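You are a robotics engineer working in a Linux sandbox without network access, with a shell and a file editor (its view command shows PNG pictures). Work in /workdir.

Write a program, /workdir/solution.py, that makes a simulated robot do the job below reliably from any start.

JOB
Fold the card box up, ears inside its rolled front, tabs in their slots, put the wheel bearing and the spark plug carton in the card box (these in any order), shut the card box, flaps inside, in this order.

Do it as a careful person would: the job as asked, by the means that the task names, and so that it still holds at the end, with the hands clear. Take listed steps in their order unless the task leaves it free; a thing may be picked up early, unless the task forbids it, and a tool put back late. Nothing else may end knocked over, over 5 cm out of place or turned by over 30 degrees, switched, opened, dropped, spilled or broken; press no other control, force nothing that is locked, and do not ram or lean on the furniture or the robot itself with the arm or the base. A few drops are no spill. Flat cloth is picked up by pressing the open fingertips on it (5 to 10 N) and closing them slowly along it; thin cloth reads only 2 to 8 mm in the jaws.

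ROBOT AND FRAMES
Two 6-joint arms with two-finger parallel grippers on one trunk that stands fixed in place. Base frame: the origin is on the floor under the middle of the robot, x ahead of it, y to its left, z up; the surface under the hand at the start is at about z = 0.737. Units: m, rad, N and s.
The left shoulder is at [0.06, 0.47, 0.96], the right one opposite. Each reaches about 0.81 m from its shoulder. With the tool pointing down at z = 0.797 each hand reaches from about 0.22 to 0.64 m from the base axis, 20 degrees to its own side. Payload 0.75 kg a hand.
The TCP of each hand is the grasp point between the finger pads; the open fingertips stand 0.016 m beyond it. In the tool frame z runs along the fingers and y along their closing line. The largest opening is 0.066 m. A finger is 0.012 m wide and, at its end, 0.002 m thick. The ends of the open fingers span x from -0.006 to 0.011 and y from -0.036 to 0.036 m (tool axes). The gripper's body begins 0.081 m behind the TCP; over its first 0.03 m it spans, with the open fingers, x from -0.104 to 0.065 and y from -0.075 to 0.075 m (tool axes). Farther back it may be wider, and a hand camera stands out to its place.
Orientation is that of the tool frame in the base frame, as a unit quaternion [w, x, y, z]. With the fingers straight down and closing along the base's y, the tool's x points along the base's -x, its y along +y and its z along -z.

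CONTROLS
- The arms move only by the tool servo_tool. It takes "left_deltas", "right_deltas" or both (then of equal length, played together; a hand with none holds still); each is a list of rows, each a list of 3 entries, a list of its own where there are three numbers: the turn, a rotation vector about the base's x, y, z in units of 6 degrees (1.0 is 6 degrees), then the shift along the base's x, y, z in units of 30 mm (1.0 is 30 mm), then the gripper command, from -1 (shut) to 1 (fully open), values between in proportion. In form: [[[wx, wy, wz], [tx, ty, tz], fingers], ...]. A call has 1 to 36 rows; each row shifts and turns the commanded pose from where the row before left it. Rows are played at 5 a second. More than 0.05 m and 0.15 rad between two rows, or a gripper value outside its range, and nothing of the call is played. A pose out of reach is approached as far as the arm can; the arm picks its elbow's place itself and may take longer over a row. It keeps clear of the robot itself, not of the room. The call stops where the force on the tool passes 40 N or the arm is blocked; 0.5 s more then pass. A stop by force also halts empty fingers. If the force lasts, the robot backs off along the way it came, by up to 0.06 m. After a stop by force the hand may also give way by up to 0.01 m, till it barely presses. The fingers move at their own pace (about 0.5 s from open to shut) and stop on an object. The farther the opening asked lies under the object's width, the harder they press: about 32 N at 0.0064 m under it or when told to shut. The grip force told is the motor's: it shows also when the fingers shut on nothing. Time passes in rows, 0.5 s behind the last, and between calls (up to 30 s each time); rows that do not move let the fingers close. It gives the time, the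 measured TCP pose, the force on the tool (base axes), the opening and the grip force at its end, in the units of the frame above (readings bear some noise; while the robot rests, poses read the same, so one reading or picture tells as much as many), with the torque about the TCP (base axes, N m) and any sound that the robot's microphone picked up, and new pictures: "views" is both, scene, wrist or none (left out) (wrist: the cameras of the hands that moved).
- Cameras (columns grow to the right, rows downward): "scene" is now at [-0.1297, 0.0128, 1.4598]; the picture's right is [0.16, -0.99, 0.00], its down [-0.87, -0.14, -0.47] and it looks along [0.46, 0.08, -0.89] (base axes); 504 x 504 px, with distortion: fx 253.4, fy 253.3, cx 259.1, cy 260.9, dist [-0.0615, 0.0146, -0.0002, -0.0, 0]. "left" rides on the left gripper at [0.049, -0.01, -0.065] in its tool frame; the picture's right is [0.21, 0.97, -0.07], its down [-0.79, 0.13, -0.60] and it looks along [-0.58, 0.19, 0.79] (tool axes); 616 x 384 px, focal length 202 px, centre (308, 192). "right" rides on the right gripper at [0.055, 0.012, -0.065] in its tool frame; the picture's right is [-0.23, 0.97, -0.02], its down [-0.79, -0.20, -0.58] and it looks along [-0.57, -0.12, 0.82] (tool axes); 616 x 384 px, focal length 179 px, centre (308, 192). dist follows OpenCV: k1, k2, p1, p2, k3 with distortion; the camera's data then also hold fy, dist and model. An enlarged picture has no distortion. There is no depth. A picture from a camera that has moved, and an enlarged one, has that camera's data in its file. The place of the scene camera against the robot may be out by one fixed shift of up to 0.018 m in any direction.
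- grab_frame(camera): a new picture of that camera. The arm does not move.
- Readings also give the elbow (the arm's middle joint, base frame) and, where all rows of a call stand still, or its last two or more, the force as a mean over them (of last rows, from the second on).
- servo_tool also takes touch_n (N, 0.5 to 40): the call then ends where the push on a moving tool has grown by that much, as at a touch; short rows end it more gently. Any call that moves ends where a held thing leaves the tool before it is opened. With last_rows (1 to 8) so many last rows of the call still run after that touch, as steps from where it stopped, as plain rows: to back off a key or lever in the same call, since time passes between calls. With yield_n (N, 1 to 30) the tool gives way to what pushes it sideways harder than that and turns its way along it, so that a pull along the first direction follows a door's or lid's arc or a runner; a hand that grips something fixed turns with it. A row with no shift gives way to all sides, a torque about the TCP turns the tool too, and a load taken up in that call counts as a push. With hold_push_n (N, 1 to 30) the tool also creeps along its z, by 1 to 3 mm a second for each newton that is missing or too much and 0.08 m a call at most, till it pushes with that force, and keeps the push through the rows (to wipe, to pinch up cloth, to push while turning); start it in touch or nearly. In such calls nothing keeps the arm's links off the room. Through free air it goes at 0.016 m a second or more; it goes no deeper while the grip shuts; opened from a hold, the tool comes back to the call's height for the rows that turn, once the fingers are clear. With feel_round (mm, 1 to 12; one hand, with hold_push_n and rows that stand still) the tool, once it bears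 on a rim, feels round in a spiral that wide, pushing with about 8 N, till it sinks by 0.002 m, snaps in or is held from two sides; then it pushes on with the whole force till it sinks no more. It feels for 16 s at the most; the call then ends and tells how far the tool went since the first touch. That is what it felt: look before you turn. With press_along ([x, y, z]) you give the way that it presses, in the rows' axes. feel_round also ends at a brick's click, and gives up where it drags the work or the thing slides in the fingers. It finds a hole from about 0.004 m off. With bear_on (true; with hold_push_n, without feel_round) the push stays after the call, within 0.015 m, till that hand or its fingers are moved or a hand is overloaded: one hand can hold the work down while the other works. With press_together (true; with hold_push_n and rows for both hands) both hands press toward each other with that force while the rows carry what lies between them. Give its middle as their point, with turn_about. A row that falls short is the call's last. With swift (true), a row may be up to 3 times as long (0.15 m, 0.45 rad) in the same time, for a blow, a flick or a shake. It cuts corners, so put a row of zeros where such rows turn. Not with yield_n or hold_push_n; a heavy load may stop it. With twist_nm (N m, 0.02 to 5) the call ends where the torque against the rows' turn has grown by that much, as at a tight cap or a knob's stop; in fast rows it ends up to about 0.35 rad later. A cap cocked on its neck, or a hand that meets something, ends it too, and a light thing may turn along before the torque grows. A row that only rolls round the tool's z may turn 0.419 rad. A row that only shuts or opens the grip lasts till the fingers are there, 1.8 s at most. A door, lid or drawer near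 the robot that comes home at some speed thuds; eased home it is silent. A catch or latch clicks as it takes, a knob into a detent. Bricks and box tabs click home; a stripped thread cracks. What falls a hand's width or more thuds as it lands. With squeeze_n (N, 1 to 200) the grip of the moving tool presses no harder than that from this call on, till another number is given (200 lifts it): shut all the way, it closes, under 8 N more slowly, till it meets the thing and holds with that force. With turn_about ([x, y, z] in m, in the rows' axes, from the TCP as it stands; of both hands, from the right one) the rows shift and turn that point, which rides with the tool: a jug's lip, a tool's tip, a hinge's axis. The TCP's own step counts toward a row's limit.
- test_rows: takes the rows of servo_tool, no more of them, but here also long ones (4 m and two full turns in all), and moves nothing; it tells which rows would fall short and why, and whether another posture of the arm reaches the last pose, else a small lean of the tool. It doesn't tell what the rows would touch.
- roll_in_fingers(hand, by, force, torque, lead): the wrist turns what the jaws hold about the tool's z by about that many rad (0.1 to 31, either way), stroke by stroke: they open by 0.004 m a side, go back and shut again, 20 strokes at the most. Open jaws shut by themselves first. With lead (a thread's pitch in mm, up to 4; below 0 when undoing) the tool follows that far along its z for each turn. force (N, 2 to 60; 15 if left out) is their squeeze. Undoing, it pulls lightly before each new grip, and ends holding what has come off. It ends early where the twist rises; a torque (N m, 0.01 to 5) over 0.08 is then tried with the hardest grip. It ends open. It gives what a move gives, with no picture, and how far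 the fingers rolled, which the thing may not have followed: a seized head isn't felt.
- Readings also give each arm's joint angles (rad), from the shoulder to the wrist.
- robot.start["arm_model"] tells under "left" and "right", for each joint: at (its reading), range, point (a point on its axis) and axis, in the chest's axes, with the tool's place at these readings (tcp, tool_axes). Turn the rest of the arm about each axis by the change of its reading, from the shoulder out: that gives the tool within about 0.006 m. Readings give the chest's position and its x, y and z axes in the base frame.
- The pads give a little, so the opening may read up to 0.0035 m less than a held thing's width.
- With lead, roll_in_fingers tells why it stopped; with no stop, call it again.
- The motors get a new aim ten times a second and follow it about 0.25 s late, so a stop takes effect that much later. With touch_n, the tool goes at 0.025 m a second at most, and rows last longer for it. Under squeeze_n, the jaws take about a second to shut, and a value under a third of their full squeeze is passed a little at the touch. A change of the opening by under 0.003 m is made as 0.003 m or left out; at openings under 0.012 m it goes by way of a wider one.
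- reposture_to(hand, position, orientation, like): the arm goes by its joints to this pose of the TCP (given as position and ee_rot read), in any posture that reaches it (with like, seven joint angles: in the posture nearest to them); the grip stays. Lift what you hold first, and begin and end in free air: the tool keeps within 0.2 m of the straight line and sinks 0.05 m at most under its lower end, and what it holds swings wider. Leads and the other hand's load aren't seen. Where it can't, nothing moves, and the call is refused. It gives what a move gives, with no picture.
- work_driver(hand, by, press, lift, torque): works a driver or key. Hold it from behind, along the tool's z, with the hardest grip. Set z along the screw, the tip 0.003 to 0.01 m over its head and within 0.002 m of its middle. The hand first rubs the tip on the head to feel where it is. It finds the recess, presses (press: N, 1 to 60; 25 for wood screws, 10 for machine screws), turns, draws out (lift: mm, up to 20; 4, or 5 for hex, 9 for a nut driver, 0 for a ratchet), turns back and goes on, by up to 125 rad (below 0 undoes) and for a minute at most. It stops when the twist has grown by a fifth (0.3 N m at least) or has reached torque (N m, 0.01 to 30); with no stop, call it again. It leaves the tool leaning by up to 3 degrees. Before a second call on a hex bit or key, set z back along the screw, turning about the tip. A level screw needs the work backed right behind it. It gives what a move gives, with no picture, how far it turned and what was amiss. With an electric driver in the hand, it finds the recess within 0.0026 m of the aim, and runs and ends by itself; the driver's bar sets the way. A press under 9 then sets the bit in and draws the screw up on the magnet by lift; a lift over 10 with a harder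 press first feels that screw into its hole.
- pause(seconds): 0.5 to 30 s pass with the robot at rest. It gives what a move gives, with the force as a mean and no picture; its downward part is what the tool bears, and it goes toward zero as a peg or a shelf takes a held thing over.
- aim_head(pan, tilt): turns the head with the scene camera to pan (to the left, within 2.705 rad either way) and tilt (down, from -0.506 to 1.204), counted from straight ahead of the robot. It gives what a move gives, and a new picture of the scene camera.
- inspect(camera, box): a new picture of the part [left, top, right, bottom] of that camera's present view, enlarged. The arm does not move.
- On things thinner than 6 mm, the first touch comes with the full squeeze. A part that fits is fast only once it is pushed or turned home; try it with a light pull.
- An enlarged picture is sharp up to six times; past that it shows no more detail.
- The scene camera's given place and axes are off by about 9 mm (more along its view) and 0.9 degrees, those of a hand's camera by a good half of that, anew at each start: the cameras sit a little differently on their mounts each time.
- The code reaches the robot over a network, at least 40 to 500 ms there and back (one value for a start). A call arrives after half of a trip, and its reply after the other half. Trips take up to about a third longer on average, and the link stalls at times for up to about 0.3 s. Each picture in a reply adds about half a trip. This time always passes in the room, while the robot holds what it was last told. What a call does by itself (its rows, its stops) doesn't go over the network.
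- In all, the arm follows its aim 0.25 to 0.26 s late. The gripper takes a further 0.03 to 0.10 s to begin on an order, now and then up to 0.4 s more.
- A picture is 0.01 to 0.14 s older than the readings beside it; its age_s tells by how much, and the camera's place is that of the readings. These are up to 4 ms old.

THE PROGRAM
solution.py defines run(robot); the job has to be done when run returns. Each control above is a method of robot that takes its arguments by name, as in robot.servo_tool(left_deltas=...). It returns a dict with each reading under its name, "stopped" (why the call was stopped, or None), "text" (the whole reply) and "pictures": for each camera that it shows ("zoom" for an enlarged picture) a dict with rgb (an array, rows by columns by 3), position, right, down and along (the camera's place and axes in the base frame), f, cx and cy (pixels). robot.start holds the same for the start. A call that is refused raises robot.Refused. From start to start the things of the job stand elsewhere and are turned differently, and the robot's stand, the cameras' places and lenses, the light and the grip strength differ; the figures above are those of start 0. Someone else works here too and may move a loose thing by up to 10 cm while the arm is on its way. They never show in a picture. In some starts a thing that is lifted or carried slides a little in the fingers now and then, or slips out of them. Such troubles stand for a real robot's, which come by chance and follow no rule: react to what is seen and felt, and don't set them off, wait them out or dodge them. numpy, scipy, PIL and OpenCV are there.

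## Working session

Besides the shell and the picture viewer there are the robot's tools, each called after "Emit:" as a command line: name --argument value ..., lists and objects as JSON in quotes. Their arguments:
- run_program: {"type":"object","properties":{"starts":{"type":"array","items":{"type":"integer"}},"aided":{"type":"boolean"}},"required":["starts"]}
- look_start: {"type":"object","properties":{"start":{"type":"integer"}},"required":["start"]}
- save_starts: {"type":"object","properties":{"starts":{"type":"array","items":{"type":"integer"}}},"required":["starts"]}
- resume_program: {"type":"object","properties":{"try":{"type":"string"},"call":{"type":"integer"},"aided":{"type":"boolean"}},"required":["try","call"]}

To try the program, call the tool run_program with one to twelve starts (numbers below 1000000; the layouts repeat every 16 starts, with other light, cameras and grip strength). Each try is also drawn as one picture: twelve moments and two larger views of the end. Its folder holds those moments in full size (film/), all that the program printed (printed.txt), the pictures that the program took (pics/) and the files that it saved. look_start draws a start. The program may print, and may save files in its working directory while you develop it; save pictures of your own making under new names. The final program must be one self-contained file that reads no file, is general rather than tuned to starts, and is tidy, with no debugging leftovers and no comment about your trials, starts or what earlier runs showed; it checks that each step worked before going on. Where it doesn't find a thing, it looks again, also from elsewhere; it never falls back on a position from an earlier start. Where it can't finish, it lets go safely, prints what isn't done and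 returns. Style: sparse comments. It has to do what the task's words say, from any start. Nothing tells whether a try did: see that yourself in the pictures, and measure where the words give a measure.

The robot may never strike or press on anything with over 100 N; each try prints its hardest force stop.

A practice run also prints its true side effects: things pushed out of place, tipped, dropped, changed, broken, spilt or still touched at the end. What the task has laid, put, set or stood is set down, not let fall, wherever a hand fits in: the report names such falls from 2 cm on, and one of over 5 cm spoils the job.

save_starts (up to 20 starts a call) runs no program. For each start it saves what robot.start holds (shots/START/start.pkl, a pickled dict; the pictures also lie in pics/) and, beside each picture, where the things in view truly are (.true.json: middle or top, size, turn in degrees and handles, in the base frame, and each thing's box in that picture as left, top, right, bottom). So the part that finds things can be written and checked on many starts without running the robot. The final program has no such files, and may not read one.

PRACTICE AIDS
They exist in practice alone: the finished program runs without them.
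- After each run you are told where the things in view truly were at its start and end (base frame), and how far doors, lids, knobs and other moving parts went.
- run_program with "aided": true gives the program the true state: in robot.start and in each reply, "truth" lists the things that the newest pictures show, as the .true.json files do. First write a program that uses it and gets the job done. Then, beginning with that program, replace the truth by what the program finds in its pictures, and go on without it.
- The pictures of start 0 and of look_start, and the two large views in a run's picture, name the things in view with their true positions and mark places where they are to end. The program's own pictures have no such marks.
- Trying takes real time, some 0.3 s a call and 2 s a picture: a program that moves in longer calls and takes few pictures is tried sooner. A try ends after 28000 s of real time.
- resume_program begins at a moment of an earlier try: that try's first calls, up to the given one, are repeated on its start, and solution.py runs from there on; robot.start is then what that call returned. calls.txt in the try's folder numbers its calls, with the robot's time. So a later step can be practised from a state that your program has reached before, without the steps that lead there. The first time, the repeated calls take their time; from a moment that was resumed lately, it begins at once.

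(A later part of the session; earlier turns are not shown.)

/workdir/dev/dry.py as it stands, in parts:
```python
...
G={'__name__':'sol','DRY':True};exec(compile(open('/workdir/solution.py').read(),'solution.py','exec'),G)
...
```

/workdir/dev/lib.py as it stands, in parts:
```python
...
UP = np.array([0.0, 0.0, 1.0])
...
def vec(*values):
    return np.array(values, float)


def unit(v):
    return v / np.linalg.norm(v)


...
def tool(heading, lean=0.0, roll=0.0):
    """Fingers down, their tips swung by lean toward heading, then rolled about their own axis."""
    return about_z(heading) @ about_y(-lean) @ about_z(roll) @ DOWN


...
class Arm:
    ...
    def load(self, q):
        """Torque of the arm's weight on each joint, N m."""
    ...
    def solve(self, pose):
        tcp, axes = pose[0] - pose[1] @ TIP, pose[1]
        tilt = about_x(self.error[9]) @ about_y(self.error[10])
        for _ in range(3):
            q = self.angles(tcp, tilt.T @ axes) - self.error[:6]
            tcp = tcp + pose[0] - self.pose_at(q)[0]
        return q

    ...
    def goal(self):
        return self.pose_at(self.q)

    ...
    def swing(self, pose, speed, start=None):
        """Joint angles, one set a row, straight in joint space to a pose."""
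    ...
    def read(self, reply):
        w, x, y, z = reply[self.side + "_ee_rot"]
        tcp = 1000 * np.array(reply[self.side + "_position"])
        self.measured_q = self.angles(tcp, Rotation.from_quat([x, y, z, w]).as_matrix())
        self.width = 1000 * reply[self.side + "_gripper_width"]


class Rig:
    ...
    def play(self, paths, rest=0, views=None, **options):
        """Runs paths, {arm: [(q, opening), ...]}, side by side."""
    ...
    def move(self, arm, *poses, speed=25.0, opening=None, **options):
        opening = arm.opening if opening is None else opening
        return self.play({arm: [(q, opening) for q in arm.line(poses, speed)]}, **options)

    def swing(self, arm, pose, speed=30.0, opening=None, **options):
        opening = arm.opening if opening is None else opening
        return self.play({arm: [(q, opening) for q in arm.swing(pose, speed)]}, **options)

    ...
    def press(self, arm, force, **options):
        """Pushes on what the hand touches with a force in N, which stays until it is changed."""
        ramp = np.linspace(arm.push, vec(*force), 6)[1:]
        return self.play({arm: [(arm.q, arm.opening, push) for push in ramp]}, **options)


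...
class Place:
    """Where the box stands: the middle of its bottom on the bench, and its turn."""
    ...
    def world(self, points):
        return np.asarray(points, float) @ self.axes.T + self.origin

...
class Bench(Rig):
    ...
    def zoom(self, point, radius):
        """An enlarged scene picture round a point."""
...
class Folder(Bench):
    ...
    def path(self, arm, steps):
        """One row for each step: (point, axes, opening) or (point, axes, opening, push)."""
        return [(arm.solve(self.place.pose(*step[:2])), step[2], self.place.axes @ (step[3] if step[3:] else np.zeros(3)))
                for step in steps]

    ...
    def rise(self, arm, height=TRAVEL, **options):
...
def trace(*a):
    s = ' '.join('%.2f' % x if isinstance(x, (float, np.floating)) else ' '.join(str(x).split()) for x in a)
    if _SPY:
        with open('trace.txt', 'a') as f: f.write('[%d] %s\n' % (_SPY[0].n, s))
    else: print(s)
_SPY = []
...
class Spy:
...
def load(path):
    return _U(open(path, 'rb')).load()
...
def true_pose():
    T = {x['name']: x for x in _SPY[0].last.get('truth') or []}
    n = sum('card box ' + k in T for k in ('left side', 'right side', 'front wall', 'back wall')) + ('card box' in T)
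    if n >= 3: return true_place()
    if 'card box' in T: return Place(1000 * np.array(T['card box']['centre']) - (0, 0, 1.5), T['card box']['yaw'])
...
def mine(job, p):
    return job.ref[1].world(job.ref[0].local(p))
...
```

```bash
cd /workdir && cat dev/harness.py dev/build.py exp/f1.py t sh dev/dry.py; ls runs | tail -12; ls runs/044*
```

```text
# ================================================================ development harness
import pickle, traceback, sys, types
np.set_printoptions(suppress=True, precision=1, linewidth=220)
_TR = []
def trace(*a):
    s = ' '.join('%.2f' % x if isinstance(x, (float, np.floating)) else ' '.join(str(x).split()) for x in a)
    if _SPY:
        with open('trace.txt', 'a') as f: f.write('[%d] %s\n' % (_SPY[0].n, s))
    else: print(s)
_SPY = []
SHORT = {'left side':'nS','right side':'fS','left front ear':'nFE','right front ear':'fFE','left back ear':'nBE','right back ear':'fBE','front wall':'FW','wall top':'WT','inner wall':'IW','back wall':'BW','lid':'LID','left lid wing':'nW','right lid wing':'fW','lid flap':'FL'}
class Spy:
    def __init__(self, robot, n):
        self.r, self.n, self.start, self.Refused, self.log, self.last = robot, n, robot.start, robot.Refused, [], robot.start
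        self.known = set()
    def __getattr__(self, name):
        f = getattr(self.r, name)
        def call(**kw):
            self.n += 1
            r = f(**kw)
            self.last = r
            self.log.append((self.n, name, kw, {k: v for k, v in r.items() if k != 'pictures'}))
            extra = [l for l in r['text'].splitlines() if not l.startswith(('clock', 'left_', 'right_', 'chest', 'head pan', 'left joints', 'right joints', 'taken')) and 'of its own' not in l]
            if extra: trace('TEXT', extra)
            return r
        return call
def truth(tag=''):
    t = _SPY[0].last.get('truth')
    if not t: return
    T = {x['name']: x for x in t}
    b = T.get('card box')
    trace('TRUE', tag, 't=%s' % _SPY[0].last.get('clock'), b and (np.round(np.array(b['centre']) * 1000).astype(int).tolist(), b['yaw'], b['tilt']), ' '.join('%s=%d' % (s, round(T['card box ' + k]['now'])) for k, s in SHORT.items() if 'card box ' + k in T and abs(T['card box ' + k]['now']) > 1.6), '?' + ','.join(s for k, s in SHORT.items() if 'card box ' + k not in T))
def where(job, arm, tag=''):
    trace('AT', tag, arm.side[0], job.place.local(arm.pose[0]), 'err', (arm.pose[0] - arm.goal[0]) @ job.place.axes, 'w %.1f' % arm.width)
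class _P(pickle.Pickler):
    def persistent_id(self, o):
        if isinstance(o, Spy): return 'robot'
        if isinstance(o, type) and globals().get(o.__name__) is o and o is not Rotation: return 'class ' + o.__name__
class _U(pickle.Unpickler):
    def persistent_load(self, i):
        return (_SPY[0] if _SPY else None) if i == 'robot' else globals()[i[6:]]
def checkpoint(job, tag):
    with open('ck_%s.pkl' % tag, 'wb') as f: _P(f).dump((_SPY[0].n, job))
    trace('CHECKPOINT', tag)
def keep(tag, *things):
    with open('k%03d_%s.pkl' % (_SPY[0].n, tag), 'wb') as f: _P(f).dump((things, _SPY[0].last.get('truth')))
def load(path):
    return _U(open(path, 'rb')).load()
def run(robot):
    spy = Spy(robot, 0); _SPY.append(spy)
    try:
        job = None
        if RESUME: spy.n, job = load(RESUME)
        main(spy, job)
    except Exception:
        trace('EXC', [(f.name, f.lineno) for f in traceback.extract_tb(sys.exc_info()[2])][1:], repr(sys.exc_info()[1])[:200])
    truth('end')
    pickle.dump(spy.log, open('log.pkl', 'wb'))
def balls(arm, q, opening):
    _, elbow, wrist, tcp, R = arm.links(q)
    B = []
    for s in (1, -1):
        for z, r, x, y in ((11, 4, 3, 1), (0, 6, 2, 3), (-15, 9, 1, 6), (-32, 12, 0, 10), (-52, 16, 0, 14)):
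            B.append((x, s * (y + opening / 2), z, r))
    for y in (-58, -30, 0, 30, 58): B.append((0, y, -94, 23))
    B += [(-10, 0, -130, 30), (-45, 0, -112, 24), (-82, 0, -105, 27), (52, 12 * arm.sign, -65, 14), (0, 0, -165, 30), (0, 0, -200, 32)]
    B = np.array(B, float); B[:, :3] = B[:, :3] @ R.T + tcp
    return np.vstack([B] + [[*(wrist + (elbow - wrist) * t), 28] for t in (.12, .25, .38, .5)])
def gap(A, B):
    d = np.linalg.norm(A[:, None, :3] - B[None, :, :3], axis=-1) - A[:, None, 3] - B[None, :, 3]
    i, j = np.unravel_index(d.argmin(), d.shape)
    return round(float(d.min())), int(i), int(j)
def room(A, z):
    plate = np.hypot(np.maximum(A[:, 0] - 172, 0), np.maximum(np.abs(A[:, 2] - 820) - 14, 0)) - A[:, 3]
    return 'table %d plate %d xmax %d' % ((A[10:, 2] - A[10:, 3]).min() - z, plate.min(), (A[:, 0] + A[:, 3]).max())
def check(job, L=None, R=None, wl=0, wr=0, tag=''):
    out = [tag]; S = []
    for arm, pose, w in ((job.left, L, wl), (job.right, R, wr)):
        if pose is None: continue
        q = arm.solve(job.place.pose(*pose)); S.append(balls(arm, q, w))
        out += [arm.side[0], 'ok ' if arm.reaches(job.place.pose(*pose)) else 'BAD', q.round().astype(int).tolist(), room(S[-1], job.place.origin[2]), '|']
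    if len(S) == 2: out += ['gap', gap(*S)]
    print(*out)
def snap(job, tag='', at=(0, 20, 30), r=190):
    v = job.zoom(job.place.world(at), r); truth(tag); return v
def true_place():
    T = {x['name']: x for x in _SPY[0].last['truth']}
    M = [((0, 0), T['card box']['centre'])] if 'card box' in T else []
    for k, p in (('left side', (-81.5, 0)), ('right side', (81.5, 0)), ('front wall', (0, -71.5)), ('back wall', (0, 71.5))):
        if 'card box ' + k in T: M.append((p, T['card box ' + k]['pivot']))
    if 'card box lid' in T and abs(T.get('card box back wall', {'now': 9})['now']) < 3: M.append(((0, 120.5), T['card box lid']['pivot']))
    a = np.array([m[0] for m in M], float); b = 1000 * np.array([m[1] for m in M])
    za, zb = (a - a.mean(0)) @ (1, 1j), (b[:, :2] - b[:, :2].mean(0)) @ (1, 1j)
    yaw = np.degrees(np.angle(np.sum(zb * za.conj())))
    return Place(b.mean(0) - about_z(yaw) @ vec(*a.mean(0), 1.5), yaw)
def cheat(job, off=(-1.4, 3.6, 0), dyaw=0.5):
    if 'DRY' in globals(): return
    job.note(job.robot.grab_frame(camera='scene')) if False else job.robot.grab_frame(camera='scene')
    p = true_place(); assert len(_SPY[0].last['truth']) > 8; o = p.origin + off; o[2] = job.place.origin[2]
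    trace('cheat', job.place.local(o), p.yaw + dyaw - job.place.yaw); job.place = Place(o, p.yaw + dyaw)
def true_pose():
    T = {x['name']: x for x in _SPY[0].last.get('truth') or []}
    n = sum('card box ' + k in T for k in ('left side', 'right side', 'front wall', 'back wall')) + ('card box' in T)
    if n >= 3: return true_place()
    if 'card box' in T: return Place(1000 * np.array(T['card box']['centre']) - (0, 0, 1.5), T['card box']['yaw'])
def learn_offset(job):
    if 'DRY' in globals() or 'truth' not in _SPY[0].last: return
    job.zoom(job.place.world((0, 0, 0)), 130)
    p = true_pose(); job.ref = p, job.place
    trace('offset', job.place.origin - p.origin, job.place.yaw - p.yaw)
def mine(job, p):
    return job.ref[1].world(job.ref[0].local(p))
def judge(job, view, before, covers, sought, share):
    p = true_pose(); A = true_angles(_SPY[0].last.get('truth')); truth('look')
    new = p and hasattr(job, 'ref') and Place(mine(job, p.origin), p.yaw + job.ref[1].yaw - job.ref[0].yaw)
    keep('look', view, before, covers, sought, set(job.loose), new)
    e = new and np.append(new.local(job.place.origin)[:2], job.place.yaw - new.yaw)
    bad = ' '.join('%s%+d' % (NICK[k], round(job.angles[k] - a)) for k, a in A.items() if abs(job.angles[k] - a) > (2.5 if k == sought else 5))
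    if not A and sought: bad = '%s=%d' % (NICK[sought], job.angles[sought])
    if bad or share < .65 or (new and np.abs(e * (1, 1, 2)).max() > 1.6): trace('  SEEN %.2f' % share, e, bad)
def judge_item(job, name, item, tag):
    t = {x['name']: x for x in _SPY[0].last.get('truth') or []}.get({'bearing': 'wheel bearing', 'carton': 'spark plug carton'}[name])
    trace('item', name, tag, item and item.foot[:2], item and t and (item.foot - mine(job, 1000 * np.array(t['centre'])))[:2])
def stages(robot, job, names):
    if job is None: job = Job(robot)
    job.__class__ = Job
    for n in names.split():
        getattr(job, n)(); checkpoint(job, n)
ALL = 'prepare position sides front_ears front back_ears lid_flaps lid_up pack shut'
KEY = {'nS':('side',-1),'fS':('side',1),'nFE':('front ear',-1),'fFE':('front ear',1),'nBE':('back ear',-1),'fBE':('back ear',1),'FW':'front','WT':'top','IW':'inner','BW':'back','LID':'lid','nW':('wing',-1),'fW':('wing',1),'FL':'flap'}
NICK = {v: k for k, v in KEY.items()}
def true_angles(t):
    return {KEY[SHORT[x['name'][9:]]]: x['now'] for x in t or [] if x['name'][9:] in SHORT}
def overlay(v, place, angles, covers):
    im = cv2.resize(v.rgb, None, fx=2, fy=2)
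    n, p, px, nr, good = match_edges(v, place, angles, covers, 2)
    F = list(panel_frames(place, angles).values())
    for i, q, g in zip(n, p, good):
        u = 2 * v.project(F[i][0] @ q + F[i][1]) + .5
        cv2.circle(im, tuple(np.round(u).astype(int).tolist()), 1, (0, 255, 0) if g else (255, 0, 255), -1)
    return im
#!/usr/bin/env python3
# build.py experiment.py [run checkpoint]
import sys,glob,os,re
src=''.join(open(f).read() for f in sorted(glob.glob('/workdir/src/*.py')))+open('/workdir/dev/harness.py').read()
open('/workdir/dev/lib.py','w').write(src+'\nRESUME=None\n')
if len(sys.argv)>1:
    res=None
    if len(sys.argv)>2:
        d=glob.glob('/workdir/runs/%03d_*'%int(sys.argv[2]))[0];res=d+'/ck_%s.pkl'%sys.argv[3]
        n=re.search(r'\[(\d+)\] CHECKPOINT %s\n'%sys.argv[3],open(d+'/trace.txt').read()).group(1)
        print('resume',os.path.basename(d),n)
    open('/workdir/solution.py','w').write(src+'\nRESUME=%r\n'%res+open(sys.argv[1]).read())
    compile(open('/workdir/solution.py').read(),'solution.py','exec')
def main(robot, job):
    if 'DRY' in globals():
        job.__class__=Job;job.place=job.work_place(*FRONT_WORK);job.sounds=[];job.angles=dict(FLAT);job.loose=set()
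        Job.look=lambda s,n=None,c=None:s.angles.get(n);Job.find=lambda s,n,near=None:Item(vec(*PARKING[n],s.place.origin[2]),None if n=='bearing' else 118,25,88)
        globals()['judge_item']=lambda *a:0
        for a in job.arms:a.push=np.zeros(3)
        return stages(robot,job,ALL[17:])
    done=RESUME and RESUME.split('ck_')[1][:-4]
    stages(robot,job,' '.join(ALL.split()[ALL.split().index(done)+1:]) if done else ALL)
#!/usr/bin/env python3
# t [run] [start] [from_call]: compact traces; hinge angles only where they changed
import sys,glob,re,time,os
a=sys.argv[1:]
runs=sorted(glob.glob('/workdir/runs/*'))
n=int(a[0]) if a and a[0]!='.' else int(os.path.basename(runs[-1])[:3])
first=int(a[2]) if len(a)>2 else 0; last=int(a[3]) if len(a)>3 else 9999
for d in sorted(glob.glob('/workdir/runs/%03d_start%s'%(n,a[1] if len(a)>1 and a[1]!='.' else '*'))):
    print('==',os.path.basename(d),time.strftime('%d_%H:%M'))
    H={};pose=None
    for l in open(d+'/trace.txt'):
        l=l.rstrip();c=int(l[1:l.index(']')])
        m=re.match(r'(\[\d+\]) TRUE (.*?) ?t=\S+ (\(.*\)|None) (.*?) ?\?(.*)',l)
        if m:
            now=dict((k,int(v)) for k,v in (x.split('=') for x in m[4].split()));unk=m[5].split(',');o=[]
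            for k in 'nS fS nFE fFE nBE fBE FW WT IW BW LID nW fW FL'.split():
                if k not in unk and abs(now.get(k,0)-H.get(k,0))>1: H[k]=now.get(k,0);o.append('%s=%d'%(k,H[k]))
            if m[3]!=pose and m[3]!='None': pose=m[3];o.insert(0,pose.replace('.0',''))
            if not o and m[2] in('','look'): continue
            l=' '.join([m[1],m[2]]+o)
        if (' AT ' in l or 'landed' in l) and not os.environ.get('V'): continue
        if first<=c<=last: print(re.sub(r'[][(),]','',l))
#!/bin/bash
# sh N cols scale [pattern]: last N pictures of the newest run
d=$(ls -d /workdir/runs/* | tail -1)
python3 /workdir/dev/sheet.py /workdir/v/a.png $2 $3 $(ls $d/pics/*${4:-zoom}.png | sort -V | tail -$1)
#!/usr/bin/env python3
# kinematic dry run of solution.py
import sys,os,runpy,numpy as np
os.makedirs('/tmp/dry',exist_ok=True);os.chdir('/tmp/dry')
G={'__name__':'sol','DRY':True};exec(compile(open('/workdir/solution.py').read(),'solution.py','exec'),G)
n,job=G['load'](G['RESUME'])
verbose='-v' in sys.argv
class Mock:
    Refused=Exception;start={};n=n;last={}
    def pic(s): return dict(job.head)
    def reply(s): return {'stopped':None,'text':'','pictures':{k:s.pic() for k in('zoom','scene','left','right')},'left_wrist_force':[0,0,0],'right_wrist_force':[0,0,0]}
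    def __getattr__(s,k):
        def f(**kw):
            Mock.n+=1
            if k=='servo_tool': report()
            return s.reply()
        return f
m=Mock();job.robot=m
Q={a.side:[] for a in job.arms};T=[0]
row0=G['Arm'].row
def row(self,q,opening,*a):
    Q[self.side].append((q,opening,np.abs(q-self.q).max()));return row0(self,q,opening,*a)
G['Arm'].row=row
def read(self,r): self.measured_q=self.q;self.width=self.opening
G['Arm'].read=read
def report():
    n=max(map(len,Q.values()));g=(999,);pl=tb=999;xm=0;T[0]+=n*.2+.8
    for i in range(n):
        S=[G['balls'](a,*(Q[a.side][i][:2] if Q[a.side] else (a.q,a.opening))) for a in job.arms]
        g=min(g,G['gap'](*S))
        for A in S:
            pl=min(pl,(np.hypot(np.maximum(A[:,0]-172,0),np.maximum(np.abs(A[:,2]-820)-14,0))-A[:,3]).min());tb=min(tb,(A[10:,2]-A[10:,3]).min()-job.place.origin[2]);xm=max(xm,(A[:,0]+A[:,3]).max())
    o='';bad=g[0]<20 or pl<12 or tb<8 or xm>600
    for s,v in Q.items():
        if v:
            q=np.array([x[0] for x in v]);j=max(x[2] for x in v);o+=' %s sh<%d el>%d wr %d..%d roll %d..%d dq %d'%(s[0],q[:,1].max(),q[:,2].min(),q[:,4].min(),q[:,4].max(),q[:,5].min(),q[:,5].max(),j)
            bad|=q[:,1].max()>65 or q[:,2].min()<30 or q[:,4].min()<12 or j>15
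            v.clear()
    f=sys._getframe();st=[]
    while f:
        if f.f_code.co_filename=='solution.py': st.append(f.f_code.co_name)
        f=f.f_back
    if bad or verbose: print('%s[%d] %s rows %d gap %s plate %d table %d xmax %d'%('!' if bad else ' ',Mock.n,'<'.join(st[1:-1][-3:]),n,g,pl,tb,xm)+o)
for k in('trace','truth','checkpoint','where','keep'): G[k]=lambda *a,**kw:None
try: G['main'](m,job)
except G['Failed'] as e:
    import traceback;print('FAILED',Mock.n,e,[f.name for f in traceback.extract_tb(e.__traceback__)][2:-2])
print('dry done, %d s'%T[0])
040_start0
040_start14
040_start2
040_start8
041_start0
041_start14
042_start0
042_start14
043_start0
043_start14
044_start0
044_start14
runs/044_start0:
calls.txt
ck_back_ears.pkl
ck_front.pkl
ck_front_ears.pkl
ck_position.pkl
ck_prepare.pkl
ck_sides.pkl
film
film.png
k022_item_bearing.pkl
k033_item_carton.pkl
k054_look.pkl
k068_look.pkl
k082_look.pkl
k096_look.pkl
k110_look.pkl
k124_look.pkl
k170_look.pkl
k175_look.pkl
k191_look.pkl
k211_look.pkl
k216_look.pkl
k232_look.pkl
k237_look.pkl
k251_look.pkl
k256_look.pkl
k270_look.pkl
k290_look.pkl
k295_look.pkl
k307_look.pkl
k331_look.pkl
k338_look.pkl
k349_look.pkl
k360_look.pkl
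k373_look.pkl
k385_look.pkl
k389_look.pkl
log.pkl
pics
printed.txt
solution.py
trace.txt

runs/044_start14:
calls.txt
ck_position.pkl
ck_prepare.pkl
ck_sides.pkl
film
film.png
k022_item_bearing.pkl
k033_item_carton.pkl
k054_look.pkl
k068_look.pkl
k082_look.pkl
k096_look.pkl
k110_look.pkl
k124_look.pkl
k170_look.pkl
k175_look.pkl
k191_look.pkl
k211_look.pkl
k216_look.pkl
k232_look.pkl
k237_look.pkl
k251_look.pkl
k256_look.pkl
log.pkl
pics
printed.txt
solution.py
trace.txt
```

```bash
cd /workdir && V=1 ./t 44 0 40 240; V=1 ./t 44 14 150 240
```

```text
== 044_start0 04_15:31
40 CHECKPOINT prepare
49 AT  l -1.6 47.3 3.5 err  3.2 7.2 -0.5 w 0.0
49 AT  r -168.5 -146.1 3.1 err  1.5 -5.2 -0.9 w 0.0
54 look 415 84 739 13 0
63 AT  l  0.3 96.7 3.8 err -0.3 3.6 -0.2 w 0.0
63 AT  r  -69.1 -147.5 2.9 err  3.5 -6.9 -1.1 w 0.0
68 look 408 80 739 9 0
77 AT  l  1. 98.3 3.6 err -1.7 2.7 -0.4 w 0.0
77 AT  r  -57. -146.8 2.7 err  0.2 -4.7 -1.3 w 0.0
82 look 404 79 739 7 0
91 AT  l  0.2 99.1 3.5 err -2.6 2.1 -0.5 w 0.0
91 AT  r  -42.9 -149.5 2.9 err  4.7 -6.7 -1.1 w 0.0
96 look 400 76 739 5 0
105 AT  l  1.2 99.4 3.6 err -3.4 0.6 -0.4 w 0.0
105 AT  r  -34.7 -149.1 2.9 err  3.6 -6.7 -1.1 w 0.0
110 look 396 75 739 4 0
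119 AT  l  2.3 100.2 3.5 err -3.6 0. -0.5 w 0.0
119 AT  r  -27.8 -149.1 2.8 err  2.9 -7. -1.2 w 0.0
124 look 393 75 739 3 0
146 calibrated 131 27 394.6 72.4 737.5 2.32 0.22 0.33
150 offset  1.2 -2.1 -0.  -0.68
150 CHECKPOINT position
155 AT hold r  92.9 -10. 6.  err -2.1 0. 2.  w 0.0
158 touch -129.9 -0.6 0.8
159 pry 394 73 757 3 13 nS=5 fS=13 FW=2 BW=4
160 pry 402 74 778 3 28 nS=8 fS=28 FW=4 BW=8 fW=3
161 back 394 73 756 3 13 nS=3 fS=13 BW=2
165 pried 392 73 739 3 0 nS=0 fS=8 FW=0 BW=0 fW=0
174 AT hold r -30.8 -49.7 6.  err -0.8 0.3 2.  w 39.7
178 landed 3.4 1.1 1.8
179 AT under l 98.9 42. 8.4 err 4.1 0.9 0.8 w 60.2
180 AT 30 l 92.6 37.9 26.8 err  1.6 -3.1 6.4 w 59.8
180  fS=12
181 AT 80 l 70.3 38.3 41.  err -4.2 -2.3 -0.4 w 29.8
183 AT 157 l 36.5 43.4 12.3 err -3.3 3.1 -8.2 w 18.9
185 folded
191 look 391 72 739 3 0
191 SEEN 0.89 0.8 0.2 0.2 fFE-5 fS+59
195 AT hold r -96.2 -19.6 5.9 err -1.2 0.4 1.9 w 0.0
198 width 0.00
199 tilted 391 71 739 3 0
211 look 389 69 739 3 0
211 SEEN 0.91 0.6 0.1 0.3 fS+59
215 AT hold r  28.6 -49.4 6.1 err -1.4 0.6 2.1 w 40.0
216 SEEN 0.94 0.1 0.1 0.2 fS+58
219 landed  1.3 -0.3 0.7
220 AT under l -99.1 39.2 6.1 err -4.2 -0.8 -0.4 w 60.8
221 AT 30 l -86.2 36.2 24.9 err  4.9 -3.8 5.5 w 60.2
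222 AT 80 l -66.8 39.4 44.  err  7.7 -0.6 3.8 w 30.1
224 AT 157 l -38. 44.5 12.7 err  1.8 4.5 -6.6 w 17.9
226 folded
232 look 388 68 739 2 0
232 SEEN 0.88  0.8 -0. 0.3 fS+59
232 CHECKPOINT sides
236 AT hold l 33.3 48.4 7.1 err  4.3 -1.6 3.1 w 60.2
237 look 390 66 739 2 0
237 SEEN 0.93  0.4 -0.1 0.3 fS+58
== 044_start14 04_15:31
150 offset  1.3 -2.6 -0.8 -0.16
150 CHECKPOINT position
155 AT hold r  95.5 -12.3 6.4 err  0.5 -2.3 2.4 w 0.0
158 touch -130.1 2. 1. 
159 pry 390 76 759 -8 14 nS=5 fS=14 FW=2 BW=4
160 pry 387 76 741 -8 1 nS=0 fS=0 FW=0 BW=0
161 back
165 pried 385 75 740 -8 0 fS=6
174 AT hold r -30.4 -50.6 6.7 err -0.4 -0.6 2.7 w 40.0
175 look 386 75 740 -8 0
178 landed 2. 3.4 2.5
179 AT under l 99.3 44.1 11.8 err 4.5 3. 3.6 w 60.2
180 AT 30 l 92.1 40.7 27.8 err  1. -0.4 6.7 w 59.6
180  385 75 740 -8 0 fS=8
181 AT 80 l 69.8 39.7 42.  err -4.7 -0.9 -0.  w 29.7
183 AT 157 l 35. 45.3 12.1 err -4.8 5. -9.  w 18.5
185 folded
191 look 384 74 740 -8 0
195 AT hold r -95.4 -20.5 7.  err -0.4 -0.5 3.  w 0.0
198 width 0.00
199 tilted
211 look 383 72 740 -8 0
215 AT hold r  30.9 -50.5 6.7 err  0.9 -0.5 2.7 w 39.8
216 look 383 73 740 -8 0
219 landed 1.1 3.7 1.3
220 AT under l -99.7 42.1 6.7 err -4.8 2.1 -0.5 w 60.8
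221 AT 30 l -97.5 42. 17.6 err -6.4 2. -2.4 w 61.6
221  383 72 740 -8 0 nS=14
222 AT 80 l -67.3 41.7 44.2 err 7.2 1.7 3.3 w 29.4
222  385 72 740 -9 0 nS=0
224 AT 157 l -40.6 44.8 14.6 err -0.8 4.8 -5.3 w 17.9
224  385 71 740 -9 0
226 folded
232 look 383 71 740 -9 0
232 CHECKPOINT sides
236 AT hold l 33.2 51.1 7.4 err 4.2 1.1 3.4 w 59.9
237 look 384 69 740 -9 0
```

View /workdir/runs/044_start0/film.png

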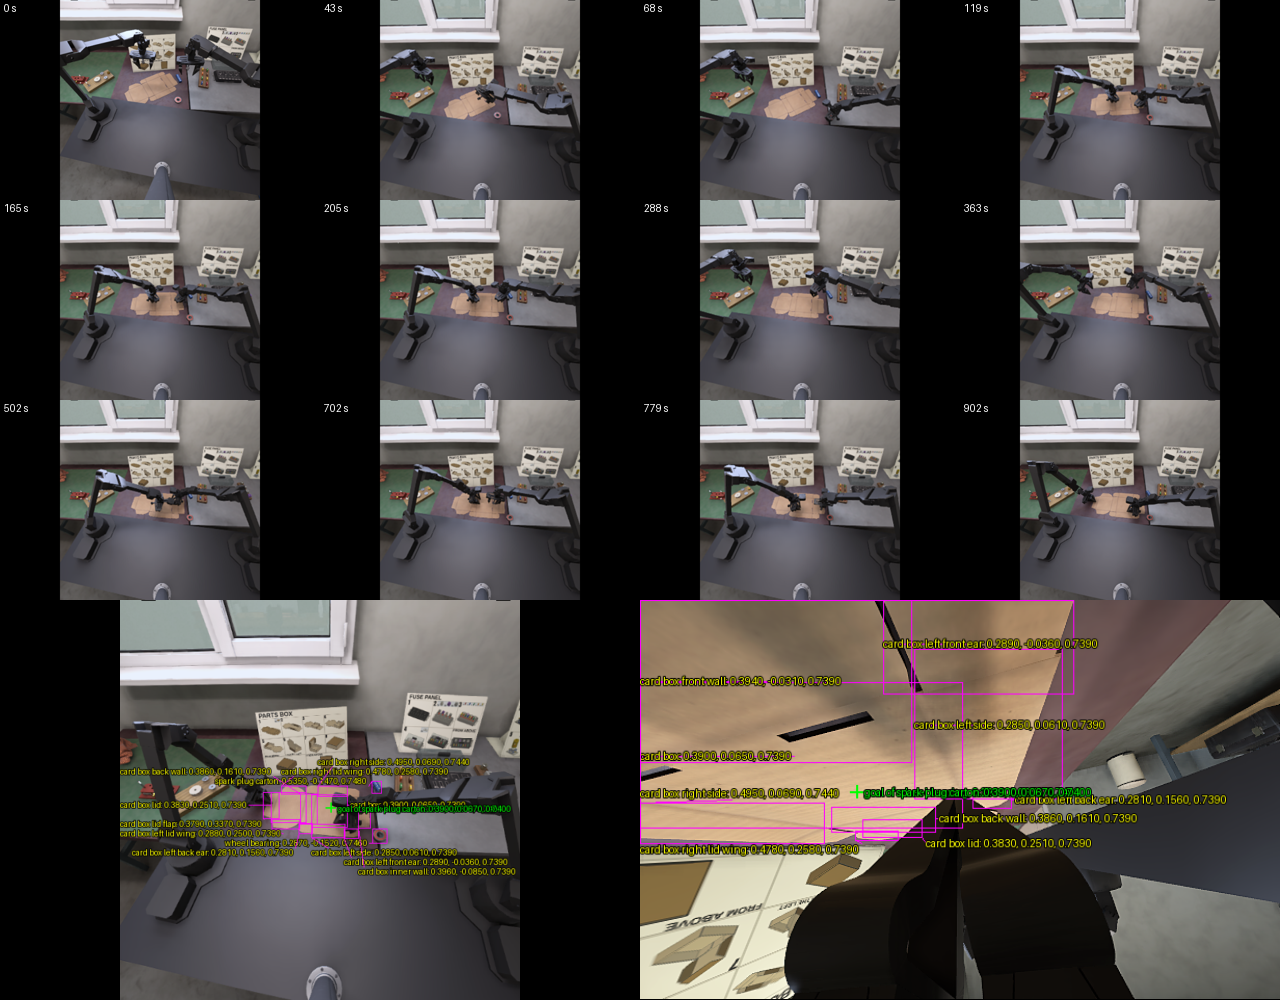

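```bash
cd /workdir && cat > dev/build.py <<'E'
#!/usr/bin/env python3
# build.py experiment.py [run[:start] checkpoint]
import sys,glob,os,re
src=''.join(open(f).read() for f in sorted(glob.glob('/workdir/src/*.py')))+open('/workdir/dev/harness.py').read()
open('/workdir/dev/lib.py','w').write(src+'\nRESUME=None\n')
if len(sys.argv)>1:
    res=[]
    for run,tag in zip(sys.argv[2::2],sys.argv[3::2]):
        r,_,s=run.partition(':')
        for d in sorted(glob.glob('/workdir/runs/%03d_start%s'%(int(r),s or '*'))):
            m=re.search(r'\[(\d+)\] CHECKPOINT %s\n'%tag,open(d+'/trace.txt').read())
            if m: res.append(d+'/ck_%s.pkl'%tag);print('resume',os.path.basename(d),m.group(1))
    open('/workdir/solution.py','w').write(src+'\nRESUME=%r\n'%res+open(sys.argv[1]).read())
    compile(open('/workdir/solution.py').read(),'solution.py','exec')
E
python3 - <<'E'
import re
p='/workdir/dev/harness.py';s=open(p).read()
s=s.replace("""    spy = Spy(robot, 0); _SPY.append(spy)
    try:
        job = None
        if RESUME: spy.n, job = load(RESUME)
""","""    global RESUME
    spy = Spy(robot, 0); _SPY.append(spy)
    try:
        job = None
        if RESUME and robot.start['clock'] > 0:
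            def off(p):
                r = load(p)[1].reply
                return sum(np.abs(np.subtract(r[k], robot.start[k])).sum() for k in ('left_position', 'right_position', 'left_ee_rot', 'right_ee_rot')) + 1e-4 * abs(r['clock'] - robot.start['clock'])
            RESUME = min(RESUME, key=off)
            spy.n, job = load(RESUME)
        else: RESUME = None
""")
open(p,'w').write(s)
p='/workdir/dev/dry.py';s=open(p).read()
s=s.replace("n,job=G['load'](G['RESUME'])","G['RESUME']=G['RESUME'][0];n,job=G['load'](G['RESUME'])")
open(p,'w').write(s)
E
cat > exp/g1.py <<'E'
def drag(self, target, holds, force, mu):
    def pose(arm, point):
        way = point[:2] - arm.shoulder[:2]
        return point, tool(np.degrees(np.arctan2(way[1], way[0])), np.interp(np.linalg.norm(way), (500, 720), (0, 40)))
    start = self.place
    holds = {arm: vec(*p, 3) for arm, p in zip(self.arms, holds)}
    for arm, point in holds.items():
        self.swing(arm, pose(arm, start.world(point + 50 * UP)), opening=0)
        self.move(arm, pose(arm, start.world(point + 12 * UP)), speed=15, rest=1)
        self.move(arm, pose(arm, start.world(point)), speed=3)
        self.press(arm, (0, 0, -force))
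    far = max(np.linalg.norm(target.world(point) - start.world(point)) for point in holds.values())
    places = [Place(start.origin + s * (target.origin - start.origin), start.yaw + s * (target.yaw - start.yaw))
              for s in np.linspace(0, 1, int(far / 7) + 5)]
    self.play({arm: [(arm.solve(pose(arm, b.world(point))), 0, force * (mu * unit(b.world(point) - a.world(point)) - UP)) for a, b in zip(places, places[1:])]
               for arm, point in holds.items()}, rest=2)
    self.place = target
    e = [(a.pose[0] - a.goal[0])[:2] for a in self.arms]
    self.play({arm: [(arm.solve((arm.goal[0] + UP * 8 * s ** 2, arm.goal[1])), 0, arm.push * max(0, 1 - 1.5 * s)) for s in np.linspace(0, 1, 9)] for arm in self.arms})
    for arm in self.arms:
        self.rise(arm, 50)
    self.zoom(self.place.world((0, 55, 20)), 270); p = true_pose()
    self.place = Place((*mine(self, p.origin)[:2], start.origin[2]), p.yaw + self.ref[1].yaw - self.ref[0].yaw)
    trace('drag', force, mu, 'asked', np.append((target.origin - start.origin)[:2], target.yaw - start.yaw).round(), 'miss', np.append((self.place.origin - target.origin)[:2], self.place.yaw - target.yaw), 'lag', *np.round(e))
def main(robot, job):
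    W = job.work_place
    A = (106, 96), (-106, -98); B = (0, 272), (0, -150)
    drag(job, W(388, 74, -5), A, 10, .4)
    drag(job, W(388, 74, -5), A, 10, .4)
    for h in A, B:
        for f, mu in ((6, .5), (12, .5)):
            drag(job, W(388, 74, 10), h, f, mu)
            drag(job, W(388, 74, -5), h, f, mu)
            drag(job, W(388, 74, -5), h, f, mu)
E
python3 dev/build.py exp/g1.py 44:0 prepare
```

```text
resume 044_start0 40
```

Emit:
resume_program --try "044_start0" --call 40 --aided true

```text
start 0: the program ran to its end; ended at 381 s after 182 calls; force stops 0; side effects: none; picture: runs/045_start0/film.png
truly, at the start (base frame, m): card box middle [0.423, 0.146, 0.739], turned 38.0 degrees; wheel bearing middle [0.293, -0.05, 0.746], turned -118.0 degrees; card box inside top [0.422, 0.148, 0.74], turned 38.0 degrees; spark plug carton middle [0.527, -0.037, 0.748], turned 27.0 degrees; card box back wall middle [0.365, 0.222, 0.739], turned to -0.0 degrees (shut 90.0, open 0.0); card box left back ear middle [0.282, 0.157, 0.739], turned to 0.0 degrees (shut 90.0, open 0.0); card box lid middle [0.309, 0.294, 0.739], turned to -0.0 degrees (shut 90.0, open 0.0); card box left front ear middle [0.399, 0.005, 0.739], turned to -0.0 degrees (shut 90.0, open 0.0); card box right back ear middle [0.448, 0.286, 0.739], turned to 0.0 degrees (shut 90.0, open 0.0); card box left side middle [0.34, 0.082, 0.739], turned to -0.0 degrees (shut 90.0, open 0.0); card box left lid wing middle [0.232, 0.238, 0.739], turned to 0.0 degrees (shut 90.0, open 0.0); card box right side middle [0.507, 0.211, 0.739], turned to -0.0 degrees (shut 90.0, open 0.0); card box right lid wing middle [0.383, 0.354, 0.739], turned to 0.0 degrees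 (shut 90.0, open 0.0); card box front wall middle [0.482, 0.071, 0.739], turned to -0.0 degrees (shut 90.0, open 0.0); card box lid flap middle [0.257, 0.362, 0.739], turned to 0.0 degrees (shut 90.0, open 0.0); blue fuse middle [0.489, -0.243, 0.764], turned -94.0 degrees
truly, at the end (base frame, m): card box middle [0.389, 0.074, 0.739], turned -4.0 degrees; wheel bearing middle [0.287, -0.152, 0.746], turned -117.0 degrees; card box inside top [0.389, 0.075, 0.74], turned -4.0 degrees; spark plug carton middle [0.535, -0.147, 0.748], turned 28.0 degrees; card box lid flap middle [0.408, 0.345, 0.739], turned to -0.0 degrees (shut 90.0, open 0.0); card box inner wall middle [0.379, -0.076, 0.739], turned to 0.0 degrees (shut 90.0, open 0.0); card box wall top middle [0.381, -0.049, 0.739], turned to -0.0 degrees (shut 90.0, open 0.0); card box front wall middle [0.383, -0.022, 0.739], turned to -0.0 degrees (shut 90.0, open 0.0); card box lid middle [0.402, 0.26, 0.739], turned to 0.0 degrees (shut 90.0, open 0.0); card box left front ear middle [0.277, -0.016, 0.739], turned to 0.0 degrees (shut 90.0, open 0.0); card box right front ear middle [0.488, -0.031, 0.739], turned to 0.1 degrees (shut 90.0, open 0.0); card box right lid wing middle [0.497, 0.256, 0.739], turned to 0.0 degrees (shut 90.0, open 0.0); card box left lid wing middle [0.307, 0.269, 0.739], turned to 0.0 degrees (shut 90.0, open 0.0); card box back wall middle [0.396, 0.169, 0.739], turned to 0.0 degrees (shut 90.0, open 0.0); card box left side middle [0.284, 0.081, 0.739], turned to 0.0 degrees (shut 90.0, open 0.0); card box right side middle [0.495, 0.067, 0.739], turned to 0.0 degrees (shut 90.0, open 0.0)
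truly, parts that move: card box back wall turns from 90 (shut) to 0 (open) degrees: -0 at the start, -0 to -0 on the way, 0 at the end; card box left back ear turns from 90 (shut) to 0 (open) degrees: 0 at the start, 0 to 0.1 on the way, 0.1 at the end; card box lid turns from 90 (shut) to 0 (open) degrees: -0 at the start, -0 to -0 on the way, 0 at the end; card box left front ear turns from 90 (shut) to 0 (open) degrees: -0 at the start, -0 to -0 on the way, 0 at the end; card box right back ear turns from 90 (shut) to 0 (open) degrees: 0 at the start, 0 to 0 on the way, -0 at the end; card box left side turns from 90 (shut) to 0 (open) degrees: -0 at the start, -0 to -0 on the way, 0 at the end; card box left lid wing turns from 90 (shut) to 0 (open) degrees: 0 at the start, 0 to 0 on the way, 0 at the end; card box right side turns from 90 (shut) to 0 (open) degrees: -0 at the start, -0 to -0 on the way, 0 at the end
```

```bash
cd /workdir && ./t
```

```text
== 045_start0 04_15:39
53 drag 10 0.40 asked -37. -71. -42. miss 10.7 -2.4 5.7 lag 4. 5. -4. -2.
66 drag 10 0.40 asked -11. 2. -6. miss  3.4 -0.7 1.8 lag 3. 3.  5. -2.
79 drag 6 0.50 asked -3. 1. 13. miss  1.1 1.2 -2.  lag -1. -1. -1. -0.
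92 drag 6 0.50 asked  -1. -1. -13. miss  0.8 -0.3 1.5 lag 2. 1.  1. -2.
105 drag 6 0.50 asked -1. 0. -1. miss  0.5 -0.5 0.7 lag  2. -2.  1. -1.
118 drag 12 0.50 asked -0. 0. 14. miss  0.1 0.8 -0.1 lag -4. 1.  1. -3.
131 drag 12 0.50 asked  -0. -1. -15. miss  0.8 -1.6 1.3 lag 1. 1.  3. -3.
144 drag 12 0.50 asked -1. 2. -1. miss  0.7 -1.1 -0.  lag  1. -2.  1. -1.
157 drag 6 0.50 asked -1. 1. 15. miss  3.1 1.2 -4.  lag -0. 0. -1. -1.
170 drag 6 0.50 asked  -3. -1. -11. miss  9.7 -3.8 2.4 lag -0. -4. -3. -2.
183 drag 6 0.50 asked -10. 4. -2. miss  7.9 -2.7 1.9 lag -1. -4. -2. -2.
196 drag 12 0.50 asked -8. 3. 13. miss  4.1 0.7 -1.9 lag -3. 1.  1. -2.
209 drag 12 0.50 asked  -4. -1. -13. miss  6.6 -3.4 1.4 lag  0. -4. -4. -4.
222 drag 12 0.50 asked -7. 3. -1. miss  2.3 -1.5 0.5 lag -2. -4. -7. -2.
222 end 389 74 739 -4 0
```

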